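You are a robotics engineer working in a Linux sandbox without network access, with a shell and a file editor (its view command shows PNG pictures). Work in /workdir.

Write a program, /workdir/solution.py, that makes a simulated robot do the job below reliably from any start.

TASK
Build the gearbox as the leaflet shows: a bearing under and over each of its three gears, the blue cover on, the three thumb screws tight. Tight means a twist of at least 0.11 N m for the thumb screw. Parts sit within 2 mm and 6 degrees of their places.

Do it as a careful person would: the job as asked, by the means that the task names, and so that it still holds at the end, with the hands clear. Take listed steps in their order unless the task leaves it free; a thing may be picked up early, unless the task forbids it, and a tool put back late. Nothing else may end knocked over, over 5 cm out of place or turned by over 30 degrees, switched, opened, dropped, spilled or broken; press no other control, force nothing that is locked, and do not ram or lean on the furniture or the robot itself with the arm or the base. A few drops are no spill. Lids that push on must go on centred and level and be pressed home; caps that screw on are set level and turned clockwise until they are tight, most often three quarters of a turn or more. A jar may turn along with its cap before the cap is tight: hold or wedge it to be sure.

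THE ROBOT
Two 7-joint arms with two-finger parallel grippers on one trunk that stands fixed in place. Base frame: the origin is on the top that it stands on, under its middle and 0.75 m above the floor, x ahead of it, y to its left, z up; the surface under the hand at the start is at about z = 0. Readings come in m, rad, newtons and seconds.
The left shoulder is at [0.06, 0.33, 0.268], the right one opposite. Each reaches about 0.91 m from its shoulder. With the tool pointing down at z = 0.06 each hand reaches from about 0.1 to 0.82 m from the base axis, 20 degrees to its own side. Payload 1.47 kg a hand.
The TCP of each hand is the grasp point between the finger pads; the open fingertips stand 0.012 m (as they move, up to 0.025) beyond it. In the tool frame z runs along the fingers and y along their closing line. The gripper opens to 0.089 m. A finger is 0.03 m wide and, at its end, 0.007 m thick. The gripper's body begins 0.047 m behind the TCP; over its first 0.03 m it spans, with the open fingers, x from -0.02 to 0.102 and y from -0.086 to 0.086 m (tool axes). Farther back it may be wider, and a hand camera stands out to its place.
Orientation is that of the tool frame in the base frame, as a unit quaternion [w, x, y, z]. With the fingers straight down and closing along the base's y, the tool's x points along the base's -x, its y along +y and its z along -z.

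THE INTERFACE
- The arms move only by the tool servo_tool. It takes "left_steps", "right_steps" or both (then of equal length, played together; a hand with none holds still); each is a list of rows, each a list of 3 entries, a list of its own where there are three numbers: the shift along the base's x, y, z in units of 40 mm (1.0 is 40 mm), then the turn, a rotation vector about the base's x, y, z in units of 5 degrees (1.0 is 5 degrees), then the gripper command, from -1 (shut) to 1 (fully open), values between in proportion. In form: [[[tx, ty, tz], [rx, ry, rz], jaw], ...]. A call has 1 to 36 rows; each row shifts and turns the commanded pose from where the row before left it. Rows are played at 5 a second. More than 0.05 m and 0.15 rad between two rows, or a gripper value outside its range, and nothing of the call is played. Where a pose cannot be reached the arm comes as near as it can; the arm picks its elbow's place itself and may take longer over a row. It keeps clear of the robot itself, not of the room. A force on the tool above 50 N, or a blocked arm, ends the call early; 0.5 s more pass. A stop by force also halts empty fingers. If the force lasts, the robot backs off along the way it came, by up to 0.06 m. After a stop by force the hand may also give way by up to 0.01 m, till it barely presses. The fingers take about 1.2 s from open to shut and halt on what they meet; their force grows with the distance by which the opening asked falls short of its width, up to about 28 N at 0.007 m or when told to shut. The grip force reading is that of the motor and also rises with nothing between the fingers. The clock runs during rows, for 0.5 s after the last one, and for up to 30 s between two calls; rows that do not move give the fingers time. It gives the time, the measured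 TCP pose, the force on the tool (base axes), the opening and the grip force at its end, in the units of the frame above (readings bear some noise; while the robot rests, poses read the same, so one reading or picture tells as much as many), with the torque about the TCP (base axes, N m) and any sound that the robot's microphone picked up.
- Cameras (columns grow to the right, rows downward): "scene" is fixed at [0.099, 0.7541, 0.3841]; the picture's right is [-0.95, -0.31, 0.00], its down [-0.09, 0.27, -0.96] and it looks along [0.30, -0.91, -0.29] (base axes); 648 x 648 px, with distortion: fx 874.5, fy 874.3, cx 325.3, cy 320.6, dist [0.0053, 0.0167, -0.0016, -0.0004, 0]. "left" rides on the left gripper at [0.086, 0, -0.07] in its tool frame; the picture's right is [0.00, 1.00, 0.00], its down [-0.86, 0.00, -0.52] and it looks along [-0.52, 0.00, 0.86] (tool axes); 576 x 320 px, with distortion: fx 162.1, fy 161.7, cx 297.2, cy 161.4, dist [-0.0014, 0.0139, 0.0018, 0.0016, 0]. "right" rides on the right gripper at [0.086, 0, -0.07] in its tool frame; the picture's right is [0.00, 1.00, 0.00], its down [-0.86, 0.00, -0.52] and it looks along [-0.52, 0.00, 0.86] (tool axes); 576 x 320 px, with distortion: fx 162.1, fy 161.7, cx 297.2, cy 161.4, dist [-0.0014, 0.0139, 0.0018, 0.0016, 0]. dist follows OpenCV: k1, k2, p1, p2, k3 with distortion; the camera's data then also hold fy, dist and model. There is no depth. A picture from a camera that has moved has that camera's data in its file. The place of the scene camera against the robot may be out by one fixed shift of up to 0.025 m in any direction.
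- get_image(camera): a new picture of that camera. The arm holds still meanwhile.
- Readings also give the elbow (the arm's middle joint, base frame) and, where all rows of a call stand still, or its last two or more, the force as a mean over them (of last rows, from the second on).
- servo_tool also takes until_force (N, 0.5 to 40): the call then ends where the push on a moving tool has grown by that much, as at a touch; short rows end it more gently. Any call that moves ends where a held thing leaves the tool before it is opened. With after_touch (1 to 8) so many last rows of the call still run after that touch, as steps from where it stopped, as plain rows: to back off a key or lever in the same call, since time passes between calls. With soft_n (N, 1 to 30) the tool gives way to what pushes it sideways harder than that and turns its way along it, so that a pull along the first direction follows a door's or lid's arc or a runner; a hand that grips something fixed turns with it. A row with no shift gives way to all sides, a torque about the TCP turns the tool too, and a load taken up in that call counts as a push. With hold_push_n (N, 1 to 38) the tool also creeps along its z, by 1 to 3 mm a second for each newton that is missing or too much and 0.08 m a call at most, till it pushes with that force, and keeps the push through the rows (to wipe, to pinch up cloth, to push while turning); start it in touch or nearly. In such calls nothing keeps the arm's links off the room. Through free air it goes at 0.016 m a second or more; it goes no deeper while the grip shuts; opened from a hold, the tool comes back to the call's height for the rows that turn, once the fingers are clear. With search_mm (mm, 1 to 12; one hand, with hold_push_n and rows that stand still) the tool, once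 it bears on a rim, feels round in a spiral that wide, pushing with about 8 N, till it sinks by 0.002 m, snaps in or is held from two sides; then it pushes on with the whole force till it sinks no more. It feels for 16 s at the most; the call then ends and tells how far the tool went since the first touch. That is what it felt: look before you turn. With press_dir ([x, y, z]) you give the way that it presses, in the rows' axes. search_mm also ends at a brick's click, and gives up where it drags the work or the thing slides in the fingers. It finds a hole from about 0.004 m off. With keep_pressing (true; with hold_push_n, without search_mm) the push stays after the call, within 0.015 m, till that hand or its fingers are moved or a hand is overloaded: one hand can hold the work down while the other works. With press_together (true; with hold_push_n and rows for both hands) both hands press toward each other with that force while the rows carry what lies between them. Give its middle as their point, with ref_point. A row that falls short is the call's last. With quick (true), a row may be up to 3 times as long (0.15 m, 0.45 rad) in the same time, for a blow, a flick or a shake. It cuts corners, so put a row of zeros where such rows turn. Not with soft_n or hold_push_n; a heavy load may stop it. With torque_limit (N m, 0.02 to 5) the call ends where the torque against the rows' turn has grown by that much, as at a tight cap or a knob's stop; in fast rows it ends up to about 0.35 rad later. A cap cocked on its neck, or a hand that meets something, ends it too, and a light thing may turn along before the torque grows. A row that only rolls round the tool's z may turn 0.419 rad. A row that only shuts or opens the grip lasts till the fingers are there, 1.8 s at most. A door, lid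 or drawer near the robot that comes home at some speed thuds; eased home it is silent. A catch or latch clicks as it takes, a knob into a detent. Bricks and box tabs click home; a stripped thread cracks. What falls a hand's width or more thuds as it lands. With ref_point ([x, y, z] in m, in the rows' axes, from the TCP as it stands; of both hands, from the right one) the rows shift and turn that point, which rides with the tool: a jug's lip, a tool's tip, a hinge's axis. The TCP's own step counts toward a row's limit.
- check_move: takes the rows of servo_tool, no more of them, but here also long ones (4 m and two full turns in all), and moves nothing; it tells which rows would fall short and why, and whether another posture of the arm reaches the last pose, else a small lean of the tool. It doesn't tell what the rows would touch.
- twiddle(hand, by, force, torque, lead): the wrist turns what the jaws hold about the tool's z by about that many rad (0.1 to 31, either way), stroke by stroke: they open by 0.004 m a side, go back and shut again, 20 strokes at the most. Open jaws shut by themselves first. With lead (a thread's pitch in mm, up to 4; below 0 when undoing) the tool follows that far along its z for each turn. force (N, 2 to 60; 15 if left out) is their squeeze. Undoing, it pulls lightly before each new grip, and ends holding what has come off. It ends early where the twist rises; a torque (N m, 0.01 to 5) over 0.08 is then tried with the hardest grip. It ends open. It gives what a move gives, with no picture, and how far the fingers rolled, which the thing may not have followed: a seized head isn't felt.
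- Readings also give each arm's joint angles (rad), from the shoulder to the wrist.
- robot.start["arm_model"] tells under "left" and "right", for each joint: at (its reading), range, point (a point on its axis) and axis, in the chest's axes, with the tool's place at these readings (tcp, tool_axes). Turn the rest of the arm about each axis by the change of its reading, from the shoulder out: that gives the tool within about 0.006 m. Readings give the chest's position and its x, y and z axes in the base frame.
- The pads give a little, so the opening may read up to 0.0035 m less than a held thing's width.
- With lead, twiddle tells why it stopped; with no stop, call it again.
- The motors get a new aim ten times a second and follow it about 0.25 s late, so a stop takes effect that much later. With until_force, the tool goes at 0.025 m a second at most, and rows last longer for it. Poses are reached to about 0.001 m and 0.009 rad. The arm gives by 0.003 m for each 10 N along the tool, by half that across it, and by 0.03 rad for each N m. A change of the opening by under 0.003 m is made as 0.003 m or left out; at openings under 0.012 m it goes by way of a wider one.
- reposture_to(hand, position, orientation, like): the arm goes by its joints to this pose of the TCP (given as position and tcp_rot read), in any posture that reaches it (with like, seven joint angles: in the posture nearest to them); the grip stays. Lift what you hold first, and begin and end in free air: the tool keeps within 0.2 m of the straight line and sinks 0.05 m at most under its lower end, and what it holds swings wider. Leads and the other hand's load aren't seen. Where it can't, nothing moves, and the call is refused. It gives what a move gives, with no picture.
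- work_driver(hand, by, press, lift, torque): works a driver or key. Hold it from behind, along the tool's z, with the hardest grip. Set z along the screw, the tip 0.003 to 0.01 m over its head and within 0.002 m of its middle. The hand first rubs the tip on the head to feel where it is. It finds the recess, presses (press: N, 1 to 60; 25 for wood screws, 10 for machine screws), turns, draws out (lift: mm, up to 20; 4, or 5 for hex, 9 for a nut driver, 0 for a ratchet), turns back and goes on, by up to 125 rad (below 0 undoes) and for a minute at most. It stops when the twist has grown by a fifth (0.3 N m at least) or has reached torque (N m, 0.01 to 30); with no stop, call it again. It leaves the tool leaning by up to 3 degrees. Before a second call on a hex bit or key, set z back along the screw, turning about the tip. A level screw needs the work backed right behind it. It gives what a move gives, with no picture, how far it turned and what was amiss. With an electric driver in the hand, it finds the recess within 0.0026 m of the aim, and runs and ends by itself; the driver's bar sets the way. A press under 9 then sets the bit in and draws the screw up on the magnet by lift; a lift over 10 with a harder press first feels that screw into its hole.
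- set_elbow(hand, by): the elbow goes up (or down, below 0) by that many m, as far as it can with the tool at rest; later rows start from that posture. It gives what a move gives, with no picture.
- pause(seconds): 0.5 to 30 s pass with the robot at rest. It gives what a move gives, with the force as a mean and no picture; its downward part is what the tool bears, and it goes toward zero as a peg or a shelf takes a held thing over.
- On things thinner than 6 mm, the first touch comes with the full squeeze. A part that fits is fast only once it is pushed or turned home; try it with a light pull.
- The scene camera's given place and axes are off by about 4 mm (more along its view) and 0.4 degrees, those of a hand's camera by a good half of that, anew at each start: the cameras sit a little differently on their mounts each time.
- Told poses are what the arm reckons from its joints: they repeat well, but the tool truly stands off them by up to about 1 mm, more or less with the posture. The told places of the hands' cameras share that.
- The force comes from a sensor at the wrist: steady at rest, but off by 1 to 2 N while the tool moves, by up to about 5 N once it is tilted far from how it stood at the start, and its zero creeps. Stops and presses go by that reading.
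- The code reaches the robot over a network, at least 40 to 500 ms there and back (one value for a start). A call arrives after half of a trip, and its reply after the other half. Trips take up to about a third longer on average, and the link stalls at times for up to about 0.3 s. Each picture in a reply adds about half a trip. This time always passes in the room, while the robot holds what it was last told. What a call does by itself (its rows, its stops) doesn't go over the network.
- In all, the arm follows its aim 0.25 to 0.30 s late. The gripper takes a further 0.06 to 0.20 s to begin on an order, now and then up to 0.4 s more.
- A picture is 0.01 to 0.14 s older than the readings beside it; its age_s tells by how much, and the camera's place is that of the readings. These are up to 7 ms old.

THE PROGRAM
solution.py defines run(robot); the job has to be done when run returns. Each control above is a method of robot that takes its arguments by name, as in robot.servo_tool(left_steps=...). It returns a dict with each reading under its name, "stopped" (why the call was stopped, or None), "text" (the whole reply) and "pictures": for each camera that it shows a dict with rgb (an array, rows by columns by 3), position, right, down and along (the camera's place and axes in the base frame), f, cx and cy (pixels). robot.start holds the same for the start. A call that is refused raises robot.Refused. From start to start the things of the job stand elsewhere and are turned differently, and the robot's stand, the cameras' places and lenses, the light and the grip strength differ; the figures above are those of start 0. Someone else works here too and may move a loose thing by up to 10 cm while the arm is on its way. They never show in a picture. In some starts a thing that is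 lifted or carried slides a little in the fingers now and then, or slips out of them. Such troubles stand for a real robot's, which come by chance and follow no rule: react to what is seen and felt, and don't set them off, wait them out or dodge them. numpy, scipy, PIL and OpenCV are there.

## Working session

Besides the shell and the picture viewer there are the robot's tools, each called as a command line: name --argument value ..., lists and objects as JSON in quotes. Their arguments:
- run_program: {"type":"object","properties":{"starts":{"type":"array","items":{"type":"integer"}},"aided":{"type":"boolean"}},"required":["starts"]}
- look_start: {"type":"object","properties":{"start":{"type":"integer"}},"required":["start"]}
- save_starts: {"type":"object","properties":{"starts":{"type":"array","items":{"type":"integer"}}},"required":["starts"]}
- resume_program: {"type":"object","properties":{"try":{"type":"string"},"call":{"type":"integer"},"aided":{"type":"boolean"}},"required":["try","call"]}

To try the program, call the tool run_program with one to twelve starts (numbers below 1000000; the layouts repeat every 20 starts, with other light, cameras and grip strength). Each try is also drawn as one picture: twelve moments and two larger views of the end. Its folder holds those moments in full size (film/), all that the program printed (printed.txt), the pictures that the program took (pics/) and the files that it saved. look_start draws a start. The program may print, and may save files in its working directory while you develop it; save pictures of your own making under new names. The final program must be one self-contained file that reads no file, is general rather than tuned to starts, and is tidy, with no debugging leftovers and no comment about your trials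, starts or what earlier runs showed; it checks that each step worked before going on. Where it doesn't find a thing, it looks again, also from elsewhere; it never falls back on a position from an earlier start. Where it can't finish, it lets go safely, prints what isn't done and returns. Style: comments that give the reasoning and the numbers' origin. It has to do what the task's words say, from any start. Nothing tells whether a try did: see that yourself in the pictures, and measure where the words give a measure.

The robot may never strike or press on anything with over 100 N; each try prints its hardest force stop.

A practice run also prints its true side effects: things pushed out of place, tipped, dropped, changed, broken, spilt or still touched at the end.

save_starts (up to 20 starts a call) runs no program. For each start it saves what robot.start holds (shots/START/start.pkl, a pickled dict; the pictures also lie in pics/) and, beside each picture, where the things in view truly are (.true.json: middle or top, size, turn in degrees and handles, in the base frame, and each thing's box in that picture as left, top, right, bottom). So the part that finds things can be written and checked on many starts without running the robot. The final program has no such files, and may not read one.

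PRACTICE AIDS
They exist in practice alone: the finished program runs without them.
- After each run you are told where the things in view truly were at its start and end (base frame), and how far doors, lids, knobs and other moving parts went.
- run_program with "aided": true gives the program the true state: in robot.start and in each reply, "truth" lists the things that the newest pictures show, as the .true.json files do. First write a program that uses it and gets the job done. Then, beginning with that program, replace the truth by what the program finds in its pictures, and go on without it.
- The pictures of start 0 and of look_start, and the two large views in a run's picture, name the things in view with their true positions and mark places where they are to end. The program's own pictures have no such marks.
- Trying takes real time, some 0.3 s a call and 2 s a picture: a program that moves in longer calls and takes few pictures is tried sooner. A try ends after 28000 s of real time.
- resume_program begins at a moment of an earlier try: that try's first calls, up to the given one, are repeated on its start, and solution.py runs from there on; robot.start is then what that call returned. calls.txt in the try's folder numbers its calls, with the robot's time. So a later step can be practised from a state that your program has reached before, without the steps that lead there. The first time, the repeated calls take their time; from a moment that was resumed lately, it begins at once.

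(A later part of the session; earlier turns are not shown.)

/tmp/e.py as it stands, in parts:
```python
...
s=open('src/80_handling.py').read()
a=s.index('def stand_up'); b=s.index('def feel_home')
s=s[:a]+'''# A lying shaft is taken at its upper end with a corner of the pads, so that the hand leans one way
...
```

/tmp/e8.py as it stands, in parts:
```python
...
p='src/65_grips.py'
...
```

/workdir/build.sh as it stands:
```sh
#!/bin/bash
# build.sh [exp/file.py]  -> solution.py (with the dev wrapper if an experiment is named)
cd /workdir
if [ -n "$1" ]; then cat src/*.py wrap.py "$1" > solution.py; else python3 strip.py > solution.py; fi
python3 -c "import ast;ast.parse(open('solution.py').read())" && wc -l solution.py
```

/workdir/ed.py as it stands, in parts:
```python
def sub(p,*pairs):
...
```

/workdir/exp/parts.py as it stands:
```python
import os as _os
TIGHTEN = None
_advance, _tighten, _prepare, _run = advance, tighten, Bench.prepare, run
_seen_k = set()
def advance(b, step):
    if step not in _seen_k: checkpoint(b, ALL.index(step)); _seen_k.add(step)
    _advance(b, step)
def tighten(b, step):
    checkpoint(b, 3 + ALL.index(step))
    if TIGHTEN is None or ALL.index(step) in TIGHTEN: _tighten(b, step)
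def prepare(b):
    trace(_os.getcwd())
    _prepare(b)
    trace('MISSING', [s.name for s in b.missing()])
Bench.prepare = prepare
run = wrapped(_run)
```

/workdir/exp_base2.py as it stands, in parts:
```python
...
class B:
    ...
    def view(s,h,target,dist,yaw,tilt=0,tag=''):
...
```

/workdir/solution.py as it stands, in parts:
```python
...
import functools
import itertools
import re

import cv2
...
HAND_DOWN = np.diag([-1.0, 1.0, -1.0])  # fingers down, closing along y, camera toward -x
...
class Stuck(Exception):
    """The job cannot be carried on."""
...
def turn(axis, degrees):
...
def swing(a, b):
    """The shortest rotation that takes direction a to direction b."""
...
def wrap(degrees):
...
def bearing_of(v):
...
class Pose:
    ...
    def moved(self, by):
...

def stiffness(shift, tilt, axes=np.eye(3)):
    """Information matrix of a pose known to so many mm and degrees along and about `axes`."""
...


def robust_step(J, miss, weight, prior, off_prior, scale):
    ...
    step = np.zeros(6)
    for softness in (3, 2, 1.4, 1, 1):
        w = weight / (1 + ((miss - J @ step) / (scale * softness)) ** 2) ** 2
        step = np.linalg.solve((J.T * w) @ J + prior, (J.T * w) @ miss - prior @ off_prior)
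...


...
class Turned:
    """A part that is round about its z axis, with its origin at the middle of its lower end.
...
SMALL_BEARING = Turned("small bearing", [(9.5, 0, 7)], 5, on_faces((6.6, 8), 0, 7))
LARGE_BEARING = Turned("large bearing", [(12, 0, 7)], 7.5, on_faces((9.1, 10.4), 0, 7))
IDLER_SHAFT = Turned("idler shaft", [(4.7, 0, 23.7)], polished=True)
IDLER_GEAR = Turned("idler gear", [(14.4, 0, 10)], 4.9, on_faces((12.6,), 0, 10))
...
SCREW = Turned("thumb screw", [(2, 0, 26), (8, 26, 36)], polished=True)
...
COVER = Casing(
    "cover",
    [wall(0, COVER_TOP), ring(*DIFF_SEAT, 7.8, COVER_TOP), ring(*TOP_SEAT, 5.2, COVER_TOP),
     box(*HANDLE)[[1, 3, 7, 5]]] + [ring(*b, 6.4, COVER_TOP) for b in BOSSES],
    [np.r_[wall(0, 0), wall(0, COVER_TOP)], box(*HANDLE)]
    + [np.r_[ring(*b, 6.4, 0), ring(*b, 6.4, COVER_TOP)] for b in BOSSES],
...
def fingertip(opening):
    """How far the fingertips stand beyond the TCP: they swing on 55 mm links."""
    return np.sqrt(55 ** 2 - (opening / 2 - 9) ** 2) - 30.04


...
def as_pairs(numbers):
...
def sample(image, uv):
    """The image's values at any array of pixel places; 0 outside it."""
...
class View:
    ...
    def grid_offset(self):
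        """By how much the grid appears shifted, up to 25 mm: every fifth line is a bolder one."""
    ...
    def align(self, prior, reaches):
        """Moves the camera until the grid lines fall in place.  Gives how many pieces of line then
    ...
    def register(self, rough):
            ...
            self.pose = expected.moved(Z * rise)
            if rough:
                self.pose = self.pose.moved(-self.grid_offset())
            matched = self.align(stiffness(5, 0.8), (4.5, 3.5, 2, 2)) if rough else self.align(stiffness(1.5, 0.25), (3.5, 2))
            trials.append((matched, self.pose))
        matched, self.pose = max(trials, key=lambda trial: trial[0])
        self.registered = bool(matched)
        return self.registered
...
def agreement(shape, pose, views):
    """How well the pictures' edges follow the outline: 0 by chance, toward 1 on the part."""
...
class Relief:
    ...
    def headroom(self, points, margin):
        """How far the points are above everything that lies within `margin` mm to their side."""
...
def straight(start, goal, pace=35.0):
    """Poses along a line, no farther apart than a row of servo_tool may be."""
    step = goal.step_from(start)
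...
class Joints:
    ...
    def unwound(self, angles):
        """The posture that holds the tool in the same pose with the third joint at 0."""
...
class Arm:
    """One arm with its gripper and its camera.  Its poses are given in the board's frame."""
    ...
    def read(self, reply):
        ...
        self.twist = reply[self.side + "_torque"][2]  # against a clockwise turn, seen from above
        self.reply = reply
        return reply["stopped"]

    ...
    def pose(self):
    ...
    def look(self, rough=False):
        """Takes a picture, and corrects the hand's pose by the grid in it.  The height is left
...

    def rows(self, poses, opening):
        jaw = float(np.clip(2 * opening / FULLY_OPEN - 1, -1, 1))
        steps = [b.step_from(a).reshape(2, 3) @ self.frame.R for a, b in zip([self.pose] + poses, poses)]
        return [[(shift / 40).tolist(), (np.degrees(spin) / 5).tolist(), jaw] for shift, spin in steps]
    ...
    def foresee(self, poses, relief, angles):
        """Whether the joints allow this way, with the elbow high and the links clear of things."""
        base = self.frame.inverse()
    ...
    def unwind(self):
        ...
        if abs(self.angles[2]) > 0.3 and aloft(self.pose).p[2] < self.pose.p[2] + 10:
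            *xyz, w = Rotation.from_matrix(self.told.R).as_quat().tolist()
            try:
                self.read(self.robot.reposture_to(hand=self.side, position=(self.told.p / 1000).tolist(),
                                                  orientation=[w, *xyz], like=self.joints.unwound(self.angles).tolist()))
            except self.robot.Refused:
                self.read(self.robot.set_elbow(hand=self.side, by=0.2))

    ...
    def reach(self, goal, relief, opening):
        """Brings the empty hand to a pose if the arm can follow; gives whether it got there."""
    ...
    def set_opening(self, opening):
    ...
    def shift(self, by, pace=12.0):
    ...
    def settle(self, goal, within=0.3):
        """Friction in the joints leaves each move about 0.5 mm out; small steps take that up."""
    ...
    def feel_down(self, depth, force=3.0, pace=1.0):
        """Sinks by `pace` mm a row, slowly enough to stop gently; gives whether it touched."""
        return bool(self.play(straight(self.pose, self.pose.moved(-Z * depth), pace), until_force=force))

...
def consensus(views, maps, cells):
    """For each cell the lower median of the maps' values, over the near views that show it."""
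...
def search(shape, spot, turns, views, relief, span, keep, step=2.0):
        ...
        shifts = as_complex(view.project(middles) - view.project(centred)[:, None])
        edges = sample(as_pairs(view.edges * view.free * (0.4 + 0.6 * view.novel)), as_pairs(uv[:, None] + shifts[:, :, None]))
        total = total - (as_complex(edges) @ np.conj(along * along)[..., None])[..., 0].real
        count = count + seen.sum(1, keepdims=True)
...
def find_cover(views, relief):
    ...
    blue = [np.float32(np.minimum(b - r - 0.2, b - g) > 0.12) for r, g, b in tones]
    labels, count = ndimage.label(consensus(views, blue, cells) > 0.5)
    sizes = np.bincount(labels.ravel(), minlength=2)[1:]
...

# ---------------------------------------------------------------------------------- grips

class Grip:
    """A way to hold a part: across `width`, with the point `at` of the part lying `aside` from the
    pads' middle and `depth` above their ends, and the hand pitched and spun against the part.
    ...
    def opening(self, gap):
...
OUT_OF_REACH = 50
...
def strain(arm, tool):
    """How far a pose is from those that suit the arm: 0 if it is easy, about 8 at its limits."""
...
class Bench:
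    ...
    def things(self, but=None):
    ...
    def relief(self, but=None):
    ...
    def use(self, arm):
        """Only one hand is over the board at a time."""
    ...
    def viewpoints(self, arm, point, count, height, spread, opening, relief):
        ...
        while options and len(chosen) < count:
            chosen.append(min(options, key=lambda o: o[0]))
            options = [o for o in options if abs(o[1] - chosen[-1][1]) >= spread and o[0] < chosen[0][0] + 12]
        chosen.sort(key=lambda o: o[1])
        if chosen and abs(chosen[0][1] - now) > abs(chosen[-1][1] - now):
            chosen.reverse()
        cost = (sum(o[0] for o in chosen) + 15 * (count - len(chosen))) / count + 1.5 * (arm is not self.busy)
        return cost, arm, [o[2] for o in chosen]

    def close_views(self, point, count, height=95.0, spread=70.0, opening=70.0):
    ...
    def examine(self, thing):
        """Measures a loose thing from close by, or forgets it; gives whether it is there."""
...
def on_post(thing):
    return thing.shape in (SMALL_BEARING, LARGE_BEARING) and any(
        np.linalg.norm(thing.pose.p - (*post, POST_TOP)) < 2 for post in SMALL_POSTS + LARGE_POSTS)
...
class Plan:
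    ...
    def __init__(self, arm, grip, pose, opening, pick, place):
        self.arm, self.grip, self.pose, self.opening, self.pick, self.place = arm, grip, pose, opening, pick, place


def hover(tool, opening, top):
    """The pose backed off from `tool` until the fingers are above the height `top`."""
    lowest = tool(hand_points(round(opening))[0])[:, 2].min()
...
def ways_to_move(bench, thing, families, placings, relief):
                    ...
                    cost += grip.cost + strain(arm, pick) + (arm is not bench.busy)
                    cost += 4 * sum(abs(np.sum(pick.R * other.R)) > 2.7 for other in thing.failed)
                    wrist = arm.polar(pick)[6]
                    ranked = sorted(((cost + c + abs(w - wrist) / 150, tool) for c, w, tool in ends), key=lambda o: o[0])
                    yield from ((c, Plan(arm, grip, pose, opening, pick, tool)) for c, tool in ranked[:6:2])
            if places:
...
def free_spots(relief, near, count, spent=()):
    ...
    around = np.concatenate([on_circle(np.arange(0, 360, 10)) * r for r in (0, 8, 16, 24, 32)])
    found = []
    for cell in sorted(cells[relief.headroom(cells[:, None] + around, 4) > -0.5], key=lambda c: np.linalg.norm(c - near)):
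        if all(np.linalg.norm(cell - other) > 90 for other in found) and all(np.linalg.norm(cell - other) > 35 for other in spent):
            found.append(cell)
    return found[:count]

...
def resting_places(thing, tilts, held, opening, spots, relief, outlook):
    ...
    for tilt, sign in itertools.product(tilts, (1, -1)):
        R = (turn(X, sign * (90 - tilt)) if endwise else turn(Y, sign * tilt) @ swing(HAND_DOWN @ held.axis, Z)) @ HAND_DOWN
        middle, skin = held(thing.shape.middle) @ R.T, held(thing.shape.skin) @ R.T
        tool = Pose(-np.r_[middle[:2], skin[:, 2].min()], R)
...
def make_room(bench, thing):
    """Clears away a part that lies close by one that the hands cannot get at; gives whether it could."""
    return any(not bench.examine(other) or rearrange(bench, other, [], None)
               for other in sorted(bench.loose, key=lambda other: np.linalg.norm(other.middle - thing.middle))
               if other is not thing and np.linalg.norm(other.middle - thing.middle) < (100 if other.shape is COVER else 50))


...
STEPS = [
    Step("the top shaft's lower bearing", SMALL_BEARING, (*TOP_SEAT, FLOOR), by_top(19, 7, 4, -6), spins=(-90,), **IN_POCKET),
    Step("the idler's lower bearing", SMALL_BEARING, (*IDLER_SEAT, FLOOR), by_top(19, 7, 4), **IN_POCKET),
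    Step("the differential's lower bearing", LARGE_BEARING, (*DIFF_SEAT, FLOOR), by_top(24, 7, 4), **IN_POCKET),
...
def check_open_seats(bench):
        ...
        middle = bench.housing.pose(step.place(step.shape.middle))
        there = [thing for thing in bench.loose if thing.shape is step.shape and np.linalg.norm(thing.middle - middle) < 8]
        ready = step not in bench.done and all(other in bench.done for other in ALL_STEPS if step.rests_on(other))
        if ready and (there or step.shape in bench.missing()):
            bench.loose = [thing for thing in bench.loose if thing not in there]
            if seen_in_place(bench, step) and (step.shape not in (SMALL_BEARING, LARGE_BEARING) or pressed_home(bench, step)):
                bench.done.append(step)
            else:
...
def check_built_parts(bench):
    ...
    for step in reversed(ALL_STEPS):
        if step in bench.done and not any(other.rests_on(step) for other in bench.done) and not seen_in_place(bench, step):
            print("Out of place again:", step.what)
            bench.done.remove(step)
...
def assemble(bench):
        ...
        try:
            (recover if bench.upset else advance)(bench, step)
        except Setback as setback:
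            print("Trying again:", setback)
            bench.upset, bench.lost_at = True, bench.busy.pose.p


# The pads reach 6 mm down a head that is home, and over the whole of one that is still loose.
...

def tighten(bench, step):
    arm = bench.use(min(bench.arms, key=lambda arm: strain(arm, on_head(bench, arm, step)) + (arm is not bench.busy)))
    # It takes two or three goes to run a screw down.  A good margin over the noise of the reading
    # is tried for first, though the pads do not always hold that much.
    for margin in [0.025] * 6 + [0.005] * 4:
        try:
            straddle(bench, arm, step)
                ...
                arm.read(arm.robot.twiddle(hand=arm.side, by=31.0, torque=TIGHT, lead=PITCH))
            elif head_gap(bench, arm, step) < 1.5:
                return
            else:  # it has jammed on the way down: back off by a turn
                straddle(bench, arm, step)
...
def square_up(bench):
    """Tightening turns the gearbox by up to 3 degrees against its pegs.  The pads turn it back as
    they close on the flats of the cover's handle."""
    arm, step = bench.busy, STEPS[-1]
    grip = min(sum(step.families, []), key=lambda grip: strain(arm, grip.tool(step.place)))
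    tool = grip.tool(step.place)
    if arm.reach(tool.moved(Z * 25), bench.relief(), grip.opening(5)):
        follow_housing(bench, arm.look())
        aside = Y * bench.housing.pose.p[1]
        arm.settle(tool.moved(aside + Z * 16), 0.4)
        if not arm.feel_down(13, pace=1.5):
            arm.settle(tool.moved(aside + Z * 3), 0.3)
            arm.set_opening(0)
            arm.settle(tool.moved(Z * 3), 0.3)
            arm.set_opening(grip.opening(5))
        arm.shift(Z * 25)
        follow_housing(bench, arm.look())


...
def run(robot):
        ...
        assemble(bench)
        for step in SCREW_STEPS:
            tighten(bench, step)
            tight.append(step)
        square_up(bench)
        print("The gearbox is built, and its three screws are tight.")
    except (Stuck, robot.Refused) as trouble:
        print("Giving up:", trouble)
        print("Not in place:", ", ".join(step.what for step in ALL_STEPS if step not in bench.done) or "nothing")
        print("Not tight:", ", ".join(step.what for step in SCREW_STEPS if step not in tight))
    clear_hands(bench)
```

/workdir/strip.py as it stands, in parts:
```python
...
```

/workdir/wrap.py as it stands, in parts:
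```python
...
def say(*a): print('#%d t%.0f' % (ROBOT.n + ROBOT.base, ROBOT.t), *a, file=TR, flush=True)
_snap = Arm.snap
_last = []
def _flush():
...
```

```bash
cd /workdir && cat ed.py && cat > /tmp/e1.py <<'EOF'
import sys
sys.path.insert(0, '/workdir')
from ed import sub
G, S, V, RM, A, F, GR, B, H, J = ['/workdir/src/%s.py' % n for n in
    '10_geometry 20_shapes 30_vision 40_room 50_arm 60_finding 65_grips 70_bench 80_handling 90_job'.split()]
sub(G, "import itertools\nimport re\n", "import itertools\n")
sub(G, """    for softness in (3, 2, 1.4, 1, 1):
""", """    for softness in (3, 2, 1.4, 1, 1):  # lenient at first, so that a poor start does not lock in
""")
sub(S, '''    """How far the fingertips stand beyond the TCP: they swing on 55 mm links."""''',
       '''    """How far the fingertips stand beyond the TCP: they swing on 55 mm links, from 12 to 25 mm."""''')
sub(V, """            if rough:
                self.pose = self.pose.moved(-self.grid_offset())
            matched = self.align(stiffness(5, 0.8), (4.5, 3.5, 2, 2)) if rough else self.align(stiffness(1.5, 0.25), (3.5, 2))
""", """            if rough:
                self.pose = self.pose.moved(-self.grid_offset())
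                matched = self.align(stiffness(5, 0.8), (4.5, 3.5, 2, 2))
            else:
                matched = self.align(stiffness(1.5, 0.25), (3.5, 2))
""")
sub(A, '''    """Poses along a line, no farther apart than a row of servo_tool may be."""''',
       '''    """Poses along a line, well within the 50 mm and 0.15 rad that a row of servo_tool may span."""''')
sub(A, "        self.reply = reply\n", "")
sub(A, """            *xyz, w = Rotation.from_matrix(self.told.R).as_quat().tolist()
            try:
                self.read(self.robot.reposture_to(hand=self.side, position=(self.told.p / 1000).tolist(),
                                                  orientation=[w, *xyz], like=self.joints.unwound(self.angles).tolist()))
""", """            *xyz, w = Rotation.from_matrix(self.told.R).as_quat().tolist()
            like = self.joints.unwound(self.angles).tolist()
            try:
                self.read(self.robot.reposture_to(hand=self.side, position=(self.told.p / 1000).tolist(),
                                                  orientation=[w, *xyz], like=like))
""")
sub(A, '''    def rows(self, poses, opening):
''', '''    def rows(self, poses, opening):
        """The poses as steps of servo_tool, which counts in units of 40 mm and 5 degrees."""
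''')
sub(A, '''        """Whether the joints allow this way, with the elbow high and the links clear of things."""''',
       '''        """Whether the joints allow this way: none runs into its limit or jumps, as near a singular
        posture, the elbow stays 100 mm above the shoulder, and the links keep clear of things."""''')
sub(A, '''        """Sinks by `pace` mm a row, slowly enough to stop gently; gives whether it touched."""''',
       '''        """Sinks by `pace` mm a row, slowly enough to stop gently; gives whether it touched.
        The force has to stand out from the 2 N by which the reading is off while the hand moves."""''')
sub(F, """        edges = sample(as_pairs(view.edges * view.free * (0.4 + 0.6 * view.novel)), as_pairs(uv[:, None] + shifts[:, :, None]))
""", """        weighted = as_pairs(view.edges * view.free * (0.4 + 0.6 * view.novel))
        edges = sample(weighted, as_pairs(uv[:, None] + shifts[:, :, None]))
""")
sub(F, "    labels, count = ndimage.label(consensus(views, blue, cells) > 0.5)", "    labels, _ = ndimage.label(consensus(views, blue, cells) > 0.5)")
sub(GR, """# ---------------------------------------------------------------------------------- grips
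""", """# ---------------------------------------------------------------------------------- grips
# Grips, poses and plans are ranked by costs on one scale: changing arms costs 1, a tight fit of
# the fingers 2, a grip that has failed before 4, and a pose at the edge of an arm's reach 8.
""")
sub(H, """                    ranked = sorted(((cost + c + abs(w - wrist) / 150, tool) for c, w, tool in ends), key=lambda o: o[0])
""", """                    totals = [(cost + c + abs(w - wrist) / 150, tool) for c, w, tool in ends]
                    ranked = sorted(totals, key=lambda o: o[0])
""")
sub(H, """key=lambda o: o[0])

    for cost, plan in options:
        arm, before = plan.arm, [other for other in failed if other.arm is plan.arm]
        if cost > OUT_OF_REACH or len(before) == 30 or any(
                np.sum(other.pick.R * plan.pick.R) > 2.85 and np.sum(other.place.R * plan.place.R) > 2.7 for other in before):
            continue
""", """key=lambda o: o[0])
    for cost, plan in options:
        arm, before = plan.arm, [other for other in failed if other.arm is plan.arm]
        if cost > OUT_OF_REACH or len(before) == 30 or any(plan.resembles(other) for other in before):
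            continue
""")
sub(H, """        self.arm, self.grip, self.pose, self.opening, self.pick, self.place = arm, grip, pose, opening, pick, place
""", """        self.arm, self.grip, self.pose, self.opening, self.pick, self.place = arm, grip, pose, opening, pick, place

    def resembles(self, other):
        return turn_between(self.pick, other.pick) < 22 and turn_between(self.place, other.place) < 32
""")
sub(H, "                    cost += 4 * sum(abs(np.sum(pick.R * other.R)) > 2.7 for other in thing.failed)",
       "                    cost += 4 * sum(turn_between(pick, other) < 32 for other in thing.failed)")
sub(G, """def stiffness(shift""", """def turn_between(a, b):
    \"\"\"The angle by which two poses are turned against each other.\"\"\"
    return np.degrees(np.arccos(np.clip((np.sum(a.R * b.R) - 1) / 2, -1, 1)))


def stiffness(shift""")
sub(H, """    found = []
    for cell in sorted(cells[relief.headroom(cells[:, None] + around, 4) > -0.5], key=lambda c: np.linalg.norm(c - near)):
        if all(np.linalg.norm(cell - other) > 90 for other in found) and all(np.linalg.norm(cell - other) > 35 for other in spent):
            found.append(cell)
""", """    roomy, found = cells[relief.headroom(cells[:, None] + around, 4) > -0.5], []
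    for cell in sorted(roomy, key=lambda cell: np.linalg.norm(cell - near)):
        if (all(np.linalg.norm(cell - other) > 90 for other in found)
                and all(np.linalg.norm(cell - other) > 35 for other in spent)):
            found.append(cell)
""")
sub(H, """        R = (turn(X, sign * (90 - tilt)) if endwise else turn(Y, sign * tilt) @ swing(HAND_DOWN @ held.axis, Z)) @ HAND_DOWN
""", """        tipped = turn(X, sign * (90 - tilt)) if endwise else turn(Y, sign * tilt) @ swing(HAND_DOWN @ held.axis, Z)
        R = tipped @ HAND_DOWN
""")
sub(H, """    return any(not bench.examine(other) or rearrange(bench, other, [], None)
               for other in sorted(bench.loose, key=lambda other: np.linalg.norm(other.middle - thing.middle))
               if other is not thing and np.linalg.norm(other.middle - thing.middle) < (100 if other.shape is COVER else 50))
""", """    def distance(other):
        return np.linalg.norm(other.middle - thing.middle)

    return any(not bench.examine(other) or rearrange(bench, other, [], None)
               for other in sorted(bench.loose, key=distance)
               if other is not thing and distance(other) < (100 if other.shape is COVER else 50))
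""")
sub(J, """by_top(19, 7, 4, -6), spins=(-90,), **IN_POCKET),""", """by_top(19, 7, 4, -6),
         spins=(-90,), **IN_POCKET),  # off the pads' middle, so that their corners clear the wall""")
sub(J, """        there = [thing for thing in bench.loose if thing.shape is step.shape and np.linalg.norm(thing.middle - middle) < 8]
""", """        there = [thing for thing in bench.loose
                 if thing.shape is step.shape and np.linalg.norm(thing.middle - middle) < 8]
""")
sub(J, """            if seen_in_place(bench, step) and (step.shape not in (SMALL_BEARING, LARGE_BEARING) or pressed_home(bench, step)):
""", """            if seen_in_place(bench, step) and (step.shape not in BEARINGS or pressed_home(bench, step)):
""")
sub(S, """IDLER_SHAFT = Turned(""", """BEARINGS = SMALL_BEARING, LARGE_BEARING
IDLER_SHAFT = Turned(""")
sub(B, "    return thing.shape in (SMALL_BEARING, LARGE_BEARING) and any(", "    return thing.shape in BEARINGS and any(")
sub(J, """        if step in bench.done and not any(other.rests_on(step) for other in bench.done) and not seen_in_place(bench, step):
""", """        uppermost = step in bench.done and not any(other.rests_on(step) for other in bench.done)
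        if uppermost and not seen_in_place(bench, step):
""")
sub(J, """            (recover if bench.upset else advance)(bench, step)
        except Setback as setback:""", """            (recover if bench.upset else advance)(bench, step)
        except (Setback, bench.robot.Refused) as setback:""")
sub(J, """def tighten(bench, step):
    arm = bench.use(min(bench.arms, key=lambda arm: strain(arm, on_head(bench, arm, step)) + (arm is not bench.busy)))
    # It takes two or three goes to run a screw down.  A good margin over the noise of the reading
    # is tried for first, though the pads do not always hold that much.
""", """def tighten(bench, step):
    \"\"\"Runs a screw down; gives whether it then holds the twist and sits on the cover.\"\"\"
    arm = bench.use(min(bench.arms, key=lambda arm: strain(arm, on_head(bench, arm, step)) + (arm is not bench.busy)))
    # The 6.4 turns down to the cover take more than one call of twiddle.  A good margin over the
    # noise of the reading is tried for first, but a weak gripper may not hold that much.
""")
sub(J, """            elif head_gap(bench, arm, step) < 1.5:
                return
""", """            elif head_gap(bench, arm, step) < 1.5:
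                return True
""")
sub(J, """        except Setback as setback:
            print("Trying again:", setback)
            trace("SETBACK", setback, bench.busy.pose.p)
    raise Stuck("%s does not come tight" % step.what)
""", """        except (Setback, bench.robot.Refused) as setback:
            print("Trying again:", setback)
            trace("SETBACK", setback, bench.busy.pose.p)
    return False
""")
sub(J, '''    """Tightening turns the gearbox by up to 3 degrees against its pegs.  The pads turn it back as
    they close on the flats of the cover's handle."""
    arm, step = bench.busy, STEPS[-1]
    grip = min(sum(step.families, []), key=lambda grip: strain(arm, grip.tool(step.place)))
    tool = grip.tool(step.place)
    if arm.reach(tool.moved(Z * 25), bench.relief(), grip.opening(5)):
        follow_housing(bench, arm.look())
        aside = Y * bench.housing.pose.p[1]
        arm.settle(tool.moved(aside + Z * 16), 0.4)
        if not arm.feel_down(13, pace=1.5):
            arm.settle(tool.moved(aside + Z * 3), 0.3)
            arm.set_opening(0)
            arm.settle(tool.moved(Z * 3), 0.3)
            arm.set_opening(grip.opening(5))
        arm.shift(Z * 25)
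        follow_housing(bench, arm.look())
''', '''    """Tightening turns the gearbox as far as its pegs let it, about 3 degrees, which takes the
    outer screws 3 mm round.  The pads turn it back as they close on the flats of the cover's handle."""
    arm, step = bench.busy, STEPS[-1]
    grip = min(sum(step.families, []), key=lambda grip: strain(arm, grip.tool(step.place)))
    tool = grip.tool(step.place)
    for _ in range(3):
        if not arm.reach(tool.moved(Z * 25), bench.relief(), grip.opening(5)):
            return
        follow_housing(bench, arm.look())
        if abs(bearing_of(bench.housing.pose.R[:, 0])) < 1:
            return
        aside = Y * bench.housing.pose.p[1]
        arm.settle(tool.moved(aside + Z * 16), 0.4)
        if not arm.feel_down(13, pace=1.5):
            arm.settle(tool.moved(aside + Z * 3), 0.3)
            arm.set_opening(0)
            arm.settle(tool.moved(Z * 3), 0.3)
            arm.set_opening(grip.opening(5))
        arm.shift(Z * 22)
''')
sub(J, """        for step in SCREW_STEPS:
            tighten(bench, step)
            tight.append(step)
        square_up(bench)
        print("The gearbox is built, and its three screws are tight.")
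    except (Stuck, robot.Refused) as trouble:
        print("Giving up:", trouble)
        print("Not in place:", ", ".join(step.what for step in ALL_STEPS if step not in bench.done) or "nothing")
        print("Not tight:", ", ".join(step.what for step in SCREW_STEPS if step not in tight))
    clear_hands(bench)
""", """        for step in SCREW_STEPS:
            if tighten(bench, step):
                tight.append(step)
        square_up(bench)
    except (Stuck, robot.Refused) as trouble:
        print("Giving up:", trouble)
    if tight == SCREW_STEPS:
        print("The gearbox is built, and its three screws are tight.")
    else:
        print("Not in place:", ", ".join(step.what for step in ALL_STEPS if step not in bench.done) or "nothing")
        print("Not tight:", ", ".join(step.what for step in SCREW_STEPS if step not in tight))
    clear_hands(bench)
""")
W = '/workdir/wrap.py'
sub(W, "_snap = Arm.snap\n", """_read = Arm.read
def _kept_read(arm, reply):
    arm.reply = reply; return _read(arm, reply)
Arm.read = _kept_read
_snap = Arm.snap
""")
sub('/workdir/exp/parts.py', "    if TIGHTEN is None or ALL.index(step) in TIGHTEN: _tighten(b, step)", "    return _tighten(b, step) if TIGHTEN is None or ALL.index(step) in TIGHTEN else True")
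EOF
python3 /tmp/e1.py && ./build.sh && awk 'length>120{print FILENAME":"NR": "length": "$0}' solution.py; python3 -c "
import numpy as np
for t in (2.85,2.7): print(np.degrees(np.arccos((t-1)/2)))"; grep -n "housing" runs/030_start228/trace.txt | tail -4;  for r in runs/030_*; do grep "housing" $r/trace.txt | tail -2 | cut -c1-80; done
```

```text
def sub(p,*pairs):
    s=open(p).read()
    for a,b in zip(pairs[::2],pairs[1::2]):
        assert s.count(a)==1,(p,a[:60],s.count(a)); s=s.replace(a,b)
    open(p,'w').write(s)
def between(p,a,b):
    s=open(p).read(); i=s.index(a); return s[i:s.index(b,i)] if b else s[i:]
2198 solution.py
22.331645009221504
31.78833061705161
257:#1302 t2209 housing [-1.06  0.28 29.  ] -3.29 0.78 True
259:#1324 t2235 housing [-0.91  0.05 29.  ] -3.54 0.78 True
261:#1331 t2246 housing [-0.8   0.14 29.  ] -2.83 0.69 True
262:#1347 t2266 housing [ 0.18 -0.5  29.  ] -0.95 0.67 True
#1127 t1961 housing [ 0.38 -0.7  29.  ] -0.47 0.81 True
#1135 t1973 housing [ 0.44 -0.14 29.  ] -0.17 0.81 True
#1267 t2083 housing [ 0.43 -0.94 29.  ] -1.0 0.77 True
#1282 t2103 housing [ 0.2  -0.69 29.  ] -0.62 0.77 True
#1331 t2246 housing [-0.8   0.14 29.  ] -2.83 0.69 True
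#1347 t2266 housing [ 0.18 -0.5  29.  ] -0.95 0.67 True
#1187 t1964 housing [-0.64  0.99 29.  ] -2.01 0.79 True
#1197 t1977 housing [-0.33 -0.04 29.  ] -0.84 0.77 True
#1084 t1757 housing [-0.65  0.45 29.  ] -2.67 0.71 True
#1097 t1773 housing [ 0.47 -0.01 29.  ] -0.84 0.69 True
#1325 t2439 housing [-0.75  0.79 29.  ] -2.11 0.8 True
#1333 t2452 housing [-0.46 -0.03 29.  ] -0.91 0.75 True
#1614 t2755 housing [-0.77 -0.07 29.  ] -2.69 0.72 True
#1627 t2773 housing [ 0.23  0.08 29.  ] -1.07 0.71 True
```

```bash
cd /workdir && sed -n '/^def measure_load/,/^def let_go/p;/^def feel_home/,/^# ----/p;/^def try_twist/,$p' solution.py; grep -n -i -E "trace|LOG|show\(|trial|run [0-9]|start [0-9]|open\(|pickle" solution.py
```

```text
def measure_load(arm, view):
    """Sees whether the part has slid down in the fingers.  Too little of a screw shows to tell."""
    shape, tool = arm.load.shape, arm.pose_in(view)
    expected = tool @ arm.load.pose
    slid = fit(shape, expected, [view], (0.4, 0.1, 2.5), (0.1, 2.0, 0.1), tool.R)
    if shape is not SCREW and agreement(shape, slid, [view]) > max(0.35, agreement(shape, expected, [view]) + 0.09):
        arm.load.pose = tool.inverse() @ slid


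def let_go(arm, top):
def feel_home(arm, goal, engaged, slack):
    """Lowers the load onto its seat, the hand to `goal`; they first meet `engaged` mm higher.
    Gives whether it got to within `slack` mm of there."""
    def short():
        return arm.pose.p[2] - goal.p[2]

    arm.settle(goal.moved(Z * short()), 0.5)
    if not arm.feel_down(short() - engaged - 2.5, pace=2.5):
        arm.settle(goal.moved(Z * (engaged + 2.5)), 0.3)
    for force, options in ((0, {}), (5, {}), (8, {"search_mm": 3}), (8, {"search_mm": 4})):
        if force:
            arm.press_down(force, **options)
        if short() > 0.7:
            arm.feel_down(short() + 1)
        if short() < (slack if force else 1.0):
            return True
    return False


def probe_home(arm, goal, engaged, slack):
    """The same for a screw, which would swivel between the pads' corners if it were pressed.
    If it has swivelled or slid already, its tip is off to either side of the closing line."""
    across = unit(np.cross(goal.R[:, 1], Z))
    for off in (0, 1, -1, 2, -2, 3, -3):
        arm.settle(Pose((*arm.pose.p[:2], goal.p[2] + engaged + 3), goal.R), 1.0)
        arm.settle(goal.moved(across * off + Z * (engaged + 3)), 0.3)
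        arm.feel_down(engaged + 2.5, 2.5)  # no farther, or a finger's corner may rest on the cover
        if arm.pose.p[2] - goal.p[2] < slack:
            return True
    return False

# -------------------------------------------------------------------------------- the job
def try_twist(arm):
    """Turns the head clockwise with the hardest grip, and gives the twist that it held.

    The pads slip at little more than the twist asked for, and get their best hold as they ride
    over a corner of the knurl, every 22 degrees.  The highest reading may be noise, so the
    second highest counts.
    """
    zero, twists = arm.twist, [0.0]
    arm.set_opening(0)
    for count in range(1, 31):
        arm.play([Pose(arm.pose.p, turn(Z, -3) @ arm.pose.R)])
        twists = sorted(twists + [arm.twist - zero])
        if twists[-2] > TIGHT + 0.035 or (count > 2 and twists[-1] < 0.035):
            break
    arm.set_opening(HEAD_GRIP.opening(4.5))
    return twists[-2]


def head_gap(bench, arm, step):
    """By how much a screw stands higher than home, felt with the shut fingertips."""
    go_over_head(bench, arm, step, HEAD_GRIP.opening(4.5))
    arm.set_opening(0)
    arm.feel_down(12, 2.5)
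    gap = arm.pose.p[2] - fingertip(0) - HEAD_GRIP.at[2]
    arm.shift(Z * 12)
    return gap


def tighten(bench, step):
    """Runs a screw down; gives whether it then holds the twist and sits on the cover."""
    arm = bench.use(min(bench.arms, key=lambda arm: strain(arm, on_head(bench, arm, step)) + (arm is not bench.busy)))
    # The 6.4 turns down to the cover take more than one call of twiddle.  A good margin over the
    # noise of the reading is tried for first, but a weak gripper may not hold that much.
    for margin in [0.025] * 6 + [0.005] * 4:
        try:
            straddle(bench, arm, step)
            if try_twist(arm) < TIGHT + margin:
                arm.read(arm.robot.twiddle(hand=arm.side, by=31.0, torque=TIGHT, lead=PITCH))
            elif head_gap(bench, arm, step) < 1.5:
                return True
            else:  # it has jammed on the way down: back off by a turn
                straddle(bench, arm, step)
                arm.read(arm.robot.twiddle(hand=arm.side, by=-6.3, force=28, lead=-PITCH))
        except (Setback, bench.robot.Refused) as setback:
            print("Trying again:", setback)
    return False


def square_up(bench):
    """Tightening turns the gearbox as far as its pegs let it, about 3 degrees, which takes the
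    outer screws 3 mm round.  The pads turn it back as they close on the flats of the cover's handle."""
    arm, step = bench.busy, STEPS[-1]
    grip = min(sum(step.families, []), key=lambda grip: strain(arm, grip.tool(step.place)))
    tool = grip.tool(step.place)
    for _ in range(3):
        if not arm.reach(tool.moved(Z * 25), bench.relief(), grip.opening(5)):
            return
        follow_housing(bench, arm.look())
        if abs(bearing_of(bench.housing.pose.R[:, 0])) < 1:
            return
        aside = Y * bench.housing.pose.p[1]
        arm.settle(tool.moved(aside + Z * 16), 0.4)
        if not arm.feel_down(13, pace=1.5):
            arm.settle(tool.moved(aside + Z * 3), 0.3)
            arm.set_opening(0)
            arm.settle(tool.moved(Z * 3), 0.3)
            arm.set_opening(grip.opening(5))
        arm.shift(Z * 22)


def clear_hands(bench):
    """Puts down whatever is still held, and takes the hand away from the board."""
    arm = bench.busy
    try:
        if arm.load:
            lay_aside(bench, arm)
    except (Setback, Stuck):
        if arm.load:
            arm.feel_down(arm.pose.p[2], 2.5, 3.0)
    arm.load = None
    arm.set_opening(max(arm.opening + 5, NARROW))
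    arm.go_aloft(arm.parking(), bench.relief())


def run(robot):
    bench, tight = Bench(robot), []
    try:
        bench.prepare()
        assemble(bench)
        for step in SCREW_STEPS:
            if tighten(bench, step):
                tight.append(step)
        square_up(bench)
    except (Stuck, robot.Refused) as trouble:
        print("Giving up:", trouble)
    if tight == SCREW_STEPS:
        print("The gearbox is built, and its three screws are tight.")
    else:
        print("Not in place:", ", ".join(step.what for step in ALL_STEPS if step not in bench.done) or "nothing")
        print("Not tight:", ", ".join(step.what for step in SCREW_STEPS if step not in tight))
    clear_hands(bench)
327:    r, g, b = np.log(cv2.GaussianBlur(rgb.astype(np.float32), (0, 0), 0.8) + 4).transpose(2, 0, 1)
373:        # In the logarithm an edge is as strong in shade as in light; 25 keeps grain in the
375:        tone = cv2.GaussianBlur(np.log(self.rgb.astype(np.float32) + 25), (0, 0), 0.6)
426:        grey = np.log(self.rgb.astype(np.float32).mean(2) + 4)
482:        expected, trials = self.pose, [(0, self.pose)]
490:            trials.append((matched, self.pose))
491:        matched, self.pose = max(trials, key=lambda trial: trial[0])
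1141:    tones = (np.log(view.rgb.astype(np.float32) + 25).transpose(2, 0, 1) for view in views)
1186:    # What is missing from the whole bench has to be somewhere, so there the faintest trace counts.
1362:            labels, count = ndimage.label(cv2.morphologyEx(green, cv2.MORPH_OPEN, np.ones((7, 7))))
```

```bash
cd /workdir && cat > /tmp/e2.py <<'EOF'
import sys
sys.path.insert(0, '/workdir')
from ed import sub
G, S, V, RM, A, F, GR, B, H, J = ['/workdir/src/%s.py' % n for n in
    '10_geometry 20_shapes 30_vision 40_room 50_arm 60_finding 65_grips 70_bench 80_handling 90_job'.split()]
sub(V, "expected, trials = self.pose", "expected, results = self.pose",
       "trials.append((matched, self.pose))", "results.append((matched, self.pose))",
       "max(trials, key=lambda trial: trial[0])", "max(results, key=lambda result: result[0])")
sub(H, '''    """Sees whether the part has slid down in the fingers.  Too little of a screw shows to tell."""''',
       '''    """Sees whether the part has slid down in the fingers."""''',
       "    if shape is not SCREW and agreement(shape, slid, [view]) >", "    if agreement(shape, slid, [view]) >")
sub(J, "    measure_load(arm, view)\n", "    if shape is not SCREW:  # too little of a screw shows between the pads\n        measure_load(arm, view)\n")
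sub(H, """            return True
    return False


def probe_home""", """            return True
    return False


def probe_home""")
sub(H, """    for force, options in ((0, {}),""", """    # Most parts slip straight in.  A light push lets a chamfer guide one; the spiral finds a seat farther off.
    for force, options in ((0, {}),""")
EOF
python3 /tmp/e2.py; for f in src/[2-9]*.py; do python3 - "$f" <<'EOF'
import sys
p=sys.argv[1]; s=open(p).read()
s='\n\n'+s.lstrip('\n')
open(p,'w').write(s)
EOF
done; ./build.sh; grep -n -B3 '^# -----' solution.py | head -60; python3 -c "import solution" && cp solution.py /tmp/final_035.py
```

```text
2209 solution.py
30-    """The job cannot be carried on."""
31-
32-
33:# ------------------------------------------------------------------------------- geometry
--
127-
128-
129-
130:# --------------------------------------------------------------- the kit and the gripper
--
322-                    (38, 104, -22, 22, -110, -57), (-60, 60, -60, 60, -300, -160)]
323-
324-
325:# --------------------------------------------------------------------------------- vision
--
581-    return now @ pivot.inverse()
582-
583-
584:# ------------------------------------------------------------------------------- the room
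--
679-            np.concatenate([box(*b, spacing=14) for b in hand_boxes(opening)]))
680-
681-
682:# -------------------------------------------------------------------------------- the arms
--
986-        return self.station(330, 470 if self.sign > 0 else min(470, 440 + self.frame.p[1]), 330, -90)
987-
988-
989:# ---------------------------------------------------------------------- finding the parts
--
1215-    return found
1216-
1217-
1218:# ---------------------------------------------------------------------------------- grips
--
1307-            + np.sum((np.maximum(20 - room, 0) / 9) ** 2) + OUT_OF_REACH * (room.min() < -28 or not 170 < reach < 710))
1308-
1309-
1310:# ------------------------------------------------------------------------------ the bench
--
1559-        np.linalg.norm(thing.pose.p - (*post, POST_TOP)) < 2 for post in SMALL_POSTS + LARGE_POSTS)
1560-
1561-
1562:# ------------------------------------------------------------------------------- handling
--
1877-    return False
1878-
1879-
1880:# -------------------------------------------------------------------------------- the job
```

```bash
cd /workdir && python3 - <<'EOF'
p='src/10_geometry.py'; s=open(p).read(); open(p,'w').write(s.rstrip('\n')+'\n')
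EOF
./build.sh && cp solution.py /tmp/final_035.py && md5sum solution.py && free -m | head -2
```

```text
2208 solution.py
5138bedf9954dcce122418108f6781c1  solution.py
               total        used        free      shared  buff/cache   available
Mem:            3984         389        3498          13         347        3595
```

run_program --starts '[300,301,302,303,304,305]'

```text
start 300: the program ran to its end; ended at 1978 s after 1307 calls; force stops 0; side effects: none; picture: runs/035_start300/film.png
truly, at the start (base frame, m): large bearing middle [0.265, 0.055, 0.028], turned -90.0 degrees; large bearing middle [0.265, 0.115, 0.028], turned -90.0 degrees; small bearing middle [0.265, -0.2, 0.028], turned -90.0 degrees; small bearing middle [0.265, -0.25, 0.028], turned -90.0 degrees; small bearing middle [0.325, -0.2, 0.028], turned -90.0 degrees; small bearing middle [0.325, -0.25, 0.028], turned -90.0 degrees; differential gear middle [0.188, -0.126, 0.018], turned 156.0 degrees; idler shaft middle [0.446, 0.173, 0.028], turned 145.0 degrees; idler gear middle [0.176, 0.089, 0.005], turned -77.0 degrees; top shaft middle [0.258, 0.207, 0.022], turned -151.0 degrees; gearbox cover middle [0.423, -0.217, 0.032], turned -5.0 degrees; thumb screw middle [0.302, 0.134, 0.024], turned -113.0 degrees; thumb screw middle [0.461, 0.137, 0.024], turned -77.0 degrees; thumb screw middle [0.465, 0.049, 0.024], turned 23.0 degrees; lower gearbox half middle [0.35, -0.069, 0.023], turned -90.0 degrees; gearbox parts board middle [0.35, -0.075, 0.015], turned -90.0 degrees
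truly, at the end (base frame, m): large bearing middle [0.35, -0.047, 0.04], turned -75.0 degrees; small bearing middle [0.351, -0.111, 0.039], turned -75.0 degrees; small bearing middle [0.351, -0.111, 0.022], turned -74.0 degrees; small bearing middle [0.351, -0.087, 0.04], turned -60.0 degrees; differential gear middle [0.35, -0.047, 0.036], turned -170.0 degrees; idler shaft middle [0.351, -0.087, 0.031], turned 115.0 degrees; idler gear middle [0.351, -0.086, 0.031], turned -114.0 degrees; top shaft middle [0.351, -0.111, 0.042], turned 174.0 degrees; gearbox cover middle [0.35, -0.069, 0.045], turned -90.0 degrees; thumb screw middle [0.318, -0.105, 0.04], turned 145.0 degrees; thumb screw middle [0.384, -0.105, 0.04], turned -49.0 degrees; thumb screw middle [0.35, -0.009, 0.04], turned 103.0 degrees; gear grease tub middle [0.61, -0.62, 0.015], turned -85.0 degrees
Trying again: the idler gear slipped out of the fingers
The gearbox is built, and its three screws are tight.

start 301: the program ran to its end; ended at 1929 s after 1180 calls; force stops 0; side effects: none; picture: runs/035_start301/film.png
truly, at the start (base frame, m): large bearing middle [0.265, 0.205, 0.028], turned -90.0 degrees; large bearing middle [0.265, 0.265, 0.028], turned -90.0 degrees; small bearing middle [0.265, -0.05, 0.028], turned -90.0 degrees; small bearing middle [0.265, -0.1, 0.028], turned -90.0 degrees; small bearing middle [0.325, -0.05, 0.028], turned -90.0 degrees; small bearing middle [0.325, -0.1, 0.028], turned -90.0 degrees; differential gear middle [0.268, 0.328, 0.033], turned -26.0 degrees; idler shaft middle [0.217, 0.066, 0.028], turned -162.0 degrees; idler gear middle [0.218, 0.19, 0.021], turned -121.0 degrees; top shaft middle [0.351, 0.358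, 0.022], turned -177.0 degrees; gearbox cover middle [0.422, -0.089, 0.032], turned -90.0 degrees; thumb screw middle [0.132, 0.257, 0.008], turned 55.0 degrees; thumb screw middle [0.452, 0.273, 0.024], turned 69.0 degrees; thumb screw middle [0.457, 0.195, 0.024], turned -135.0 degrees; lower gearbox half middle [0.35, 0.081, 0.023], turned -90.0 degrees; gearbox parts board middle [0.35, 0.075, 0.015], turned -90.0 degrees
truly, at the end (base frame, m): differential gear middle [0.35, 0.103, 0.036], turned -42.0 degrees; top shaft middle [0.35, 0.04, 0.042], turned 138.0 degrees; gearbox cover middle [0.35, 0.081, 0.045], turned -90.0 degrees; thumb screw middle [0.383, 0.045, 0.04], turned -32.0 degrees; thumb screw middle [0.317, 0.045, 0.04], turned 25.0 degrees; thumb screw middle [0.351, 0.141, 0.04], turned -124.0 degrees; gear grease tub middle [0.61, -0.47, 0.015], turned -85.0 degrees; copper grease tub middle [0.595, -0.535, 0.015], turned -100.0 degrees
The gearbox is built, and its three screws are tight.

start 302: the program ran to its end; ended at 2039 s after 1319 calls; force stops 0; side effects: none; picture: runs/035_start302/film.png
truly, at the start (base frame, m): large bearing middle [0.265, 0.055, 0.028], turned -90.0 degrees; large bearing middle [0.265, 0.115, 0.028], turned -90.0 degrees; small bearing middle [0.265, -0.2, 0.028], turned -90.0 degrees; small bearing middle [0.265, -0.25, 0.028], turned -90.0 degrees; small bearing middle [0.325, -0.2, 0.028], turned -90.0 degrees; small bearing middle [0.325, -0.25, 0.028], turned -90.0 degrees; differential gear middle [0.368, 0.216, 0.017], turned -138.0 degrees; idler shaft middle [0.421, -0.142, 0.028], turned 6.0 degrees; idler gear middle [0.309, 0.085, 0.021], turned 113.0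 degrees; top shaft middle [0.266, 0.183, 0.038], turned -118.0 degrees; gearbox cover middle [0.42, -0.29, 0.032], turned 57.0 degrees; thumb screw middle [0.276, -0.106, 0.024], turned -151.0 degrees; thumb screw middle [0.283, -0.164, 0.024], turned 154.0 degrees; thumb screw middle [0.221, -0.135, 0.024], turned 125.0 degrees; lower gearbox half middle [0.35, -0.069, 0.023], turned -90.0 degrees; gearbox parts board middle [0.35, -0.075, 0.015], turned -90.0 degrees
truly, at the end (base frame, m): large bearing middle [0.35, -0.047, 0.04], turned -90.0 degrees; small bearing middle [0.35, -0.11, 0.039], turned -76.0 degrees; small bearing middle [0.35, -0.086, 0.04], turned -60.0 degrees; differential gear middle [0.35, -0.047, 0.036], turned -169.0 degrees; idler shaft middle [0.35, -0.086, 0.031], turned 6.0 degrees; idler gear middle [0.35, -0.086, 0.031], turned 98.0 degrees; top shaft middle [0.35, -0.11, 0.042], turned -130.0 degrees; gearbox cover middle [0.35, -0.068, 0.045], turned -90.0 degrees; thumb screw middle [0.35, -0.009, 0.04], turned 126.0 degrees; thumb screw middle [0.317, -0.105, 0.04], turned 165.0 degrees; thumb screw middle [0.383, -0.105, 0.04], turned 40.0 degrees; gear grease tub middle [0.61, -0.62, 0.015], turned -85.0 degrees
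Trying again: the top shaft slipped out of the fingers
Trying again: the cover has slid in the fingers
Trying again: the cover slipped out of the fingers
The gearbox is built, and its three screws are tight.

start 303: the program ran to its end; ended at 2400 s after 1262 calls; force stops 0; side effects: none; picture: runs/035_start303/film.png
truly, at the start (base frame, m): large bearing middle [0.265, 0.055, 0.028], turned -90.0 degrees; large bearing middle [0.265, 0.115, 0.028], turned -90.0 degrees; small bearing middle [0.265, -0.2, 0.028], turned -90.0 degrees; small bearing middle [0.265, -0.25, 0.028], turned -90.0 degrees; small bearing middle [0.325, -0.2, 0.028], turned -90.0 degrees; small bearing middle [0.325, -0.25, 0.028], turned -90.0 degrees; differential gear middle [0.188, -0.044, 0.018], turned 29.0 degrees; idler shaft middle [0.211, 0.031, 0.028], turned -154.0 degrees; idler gear middle [0.35, 0.158, 0.021], turned 148.0 degrees; top shaft middle [0.369, 0.219, 0.022], turned 21.0 degrees; gearbox cover middle [0.422, -0.239, 0.032], turned -90.0 degrees; thumb screw middle [0.231, 0.116, 0.024], turned -18.0 degrees; thumb screw middle [0.397, 0.093, 0.024], turned 25.0 degrees; thumb screw middle [0.246, 0.154, 0.024], turned -148.0 degrees; lower gearbox half middle [0.35, -0.069, 0.023], turned -90.0 degrees; gearbox parts board middle [0.35, -0.075, 0.015], turned -90.0 degrees
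truly, at the end (base frame, m): differential gear middle [0.35, -0.047, 0.036], turned 57.0 degrees; top shaft middle [0.35, -0.11, 0.042], turned -9.0 degrees; gearbox cover middle [0.35, -0.068, 0.045], turned -90.0 degrees; thumb screw middle [0.317, -0.105, 0.04], turned 131.0 degrees; thumb screw middle [0.35, -0.009, 0.04], turned -130.0 degrees; thumb screw middle [0.383, -0.105, 0.04], turned 24.0 degrees; gear grease tub middle [0.61, -0.62, 0.015], turned -85.0 degrees
Trying again: the small bearing slipped out of the fingers
The gearbox is built, and its three screws are tight.

start 304: the program ran to its end; ended at 1970 s after 1231 calls; force stops 0; side effects: none; picture: runs/035_start304/film.png
truly, at the start (base frame, m): large bearing middle [0.265, 0.055, 0.028], turned -90.0 degrees; large bearing middle [0.265, 0.115, 0.028], turned -90.0 degrees; small bearing middle [0.265, -0.2, 0.028], turned -90.0 degrees; small bearing middle [0.265, -0.25, 0.028], turned -90.0 degrees; small bearing middle [0.325, -0.2, 0.028], turned -90.0 degrees; small bearing middle [0.325, -0.25, 0.028], turned -90.0 degrees; differential gear middle [0.331, 0.078, 0.033], turned 50.0 degrees; idler shaft middle [0.422, -0.097, 0.028], turned 132.0 degrees; idler gear middle [0.35, 0.157, 0.021], turned 119.0 degrees; top shaft middle [0.472, 0.203, 0.022], turned -18.0 degrees; gearbox cover middle [0.414, -0.325, 0.032], turned -64.0 degrees; thumb screw middle [0.187, -0.06, 0.008], turned -135.0 degrees; thumb screw middle [0.164, 0.062, 0.008], turned 76.0 degrees; thumb screw middle [0.197, -0.116, 0.014], turned -169.0 degrees; lower gearbox half middle [0.35, -0.069, 0.023], turned -90.0 degrees; gearbox leaflet middle [0.626, -0.048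, 0.133], turned -90.0 degrees
truly, at the end (base frame, m): differential gear middle [0.351, -0.047, 0.036], turned 34.0 degrees; top shaft middle [0.35, -0.111, 0.042], turned -64.0 degrees; gearbox cover middle [0.35, -0.07, 0.045], turned -91.0 degrees; thumb screw middle [0.317, -0.105, 0.04], turned 126.0 degrees; thumb screw middle [0.383, -0.106, 0.04], turned 41.0 degrees; thumb screw middle [0.351, -0.01, 0.04], turned -43.0 degrees; gear grease tub middle [0.61, -0.62, 0.015], turned -85.0 degrees
Trying again: the thumb screw has moved
The gearbox is built, and its three screws are tight.

start 305: the program ran to its end; ended at 2070 s after 1291 calls; force stops 0; side effects: none; picture: runs/035_start305/film.png
truly, at the start (base frame, m): large bearing middle [0.265, 0.205, 0.028], turned -90.0 degrees; large bearing middle [0.265, 0.265, 0.028], turned -90.0 degrees; small bearing middle [0.265, -0.05, 0.028], turned -90.0 degrees; small bearing middle [0.265, -0.1, 0.028], turned -90.0 degrees; small bearing middle [0.325, -0.05, 0.028], turned -90.0 degrees; small bearing middle [0.325, -0.1, 0.028], turned -90.0 degrees; differential gear middle [0.295, 0.356, 0.019], turned 123.0 degrees; idler gear middle [0.373, 0.276, 0.021], turned -64.0 degrees; top shaft middle [0.378, 0.186, 0.038], turned 99.0 degrees; gearbox cover middle [0.394, -0.163, 0.032], turned -90.0 degrees; thumb screw middle [0.192, 0.248, 0.008], turned 1.0 degrees; thumb screw middle [0.23, 0.16, 0.024], turned 175.0 degrees; thumb screw middle [0.424, 0.266, 0.024], turned 143.0 degrees; gearbox leaflet middle [0.622, 0.03, 0.133], turned -88.0 degrees; lower gearbox half middle [0.35, 0.081, 0.023], turned -90.0 degrees; gearbox parts board middle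 [0.35, 0.075, 0.015], turned -90.0 degrees
truly, at the end (base frame, m): differential gear middle [0.35, 0.103, 0.036], turned 89.0 degrees; top shaft middle [0.35, 0.04, 0.042], turned 84.0 degrees; gearbox cover middle [0.35, 0.082, 0.045], turned -90.0 degrees; thumb screw middle [0.383, 0.045, 0.04], turned -46.0 degrees; thumb screw middle [0.351, 0.141, 0.04], turned 169.0 degrees; thumb screw middle [0.317, 0.045, 0.04], turned -176.0 degrees; gear grease tub middle [0.61, -0.47, 0.015], turned -85.0 degrees; copper grease tub middle [0.595, -0.535, 0.015], turned -100.0 degrees
Trying again: the thumb screw had to be dragged
The gearbox is built, and its three screws are tight.
```

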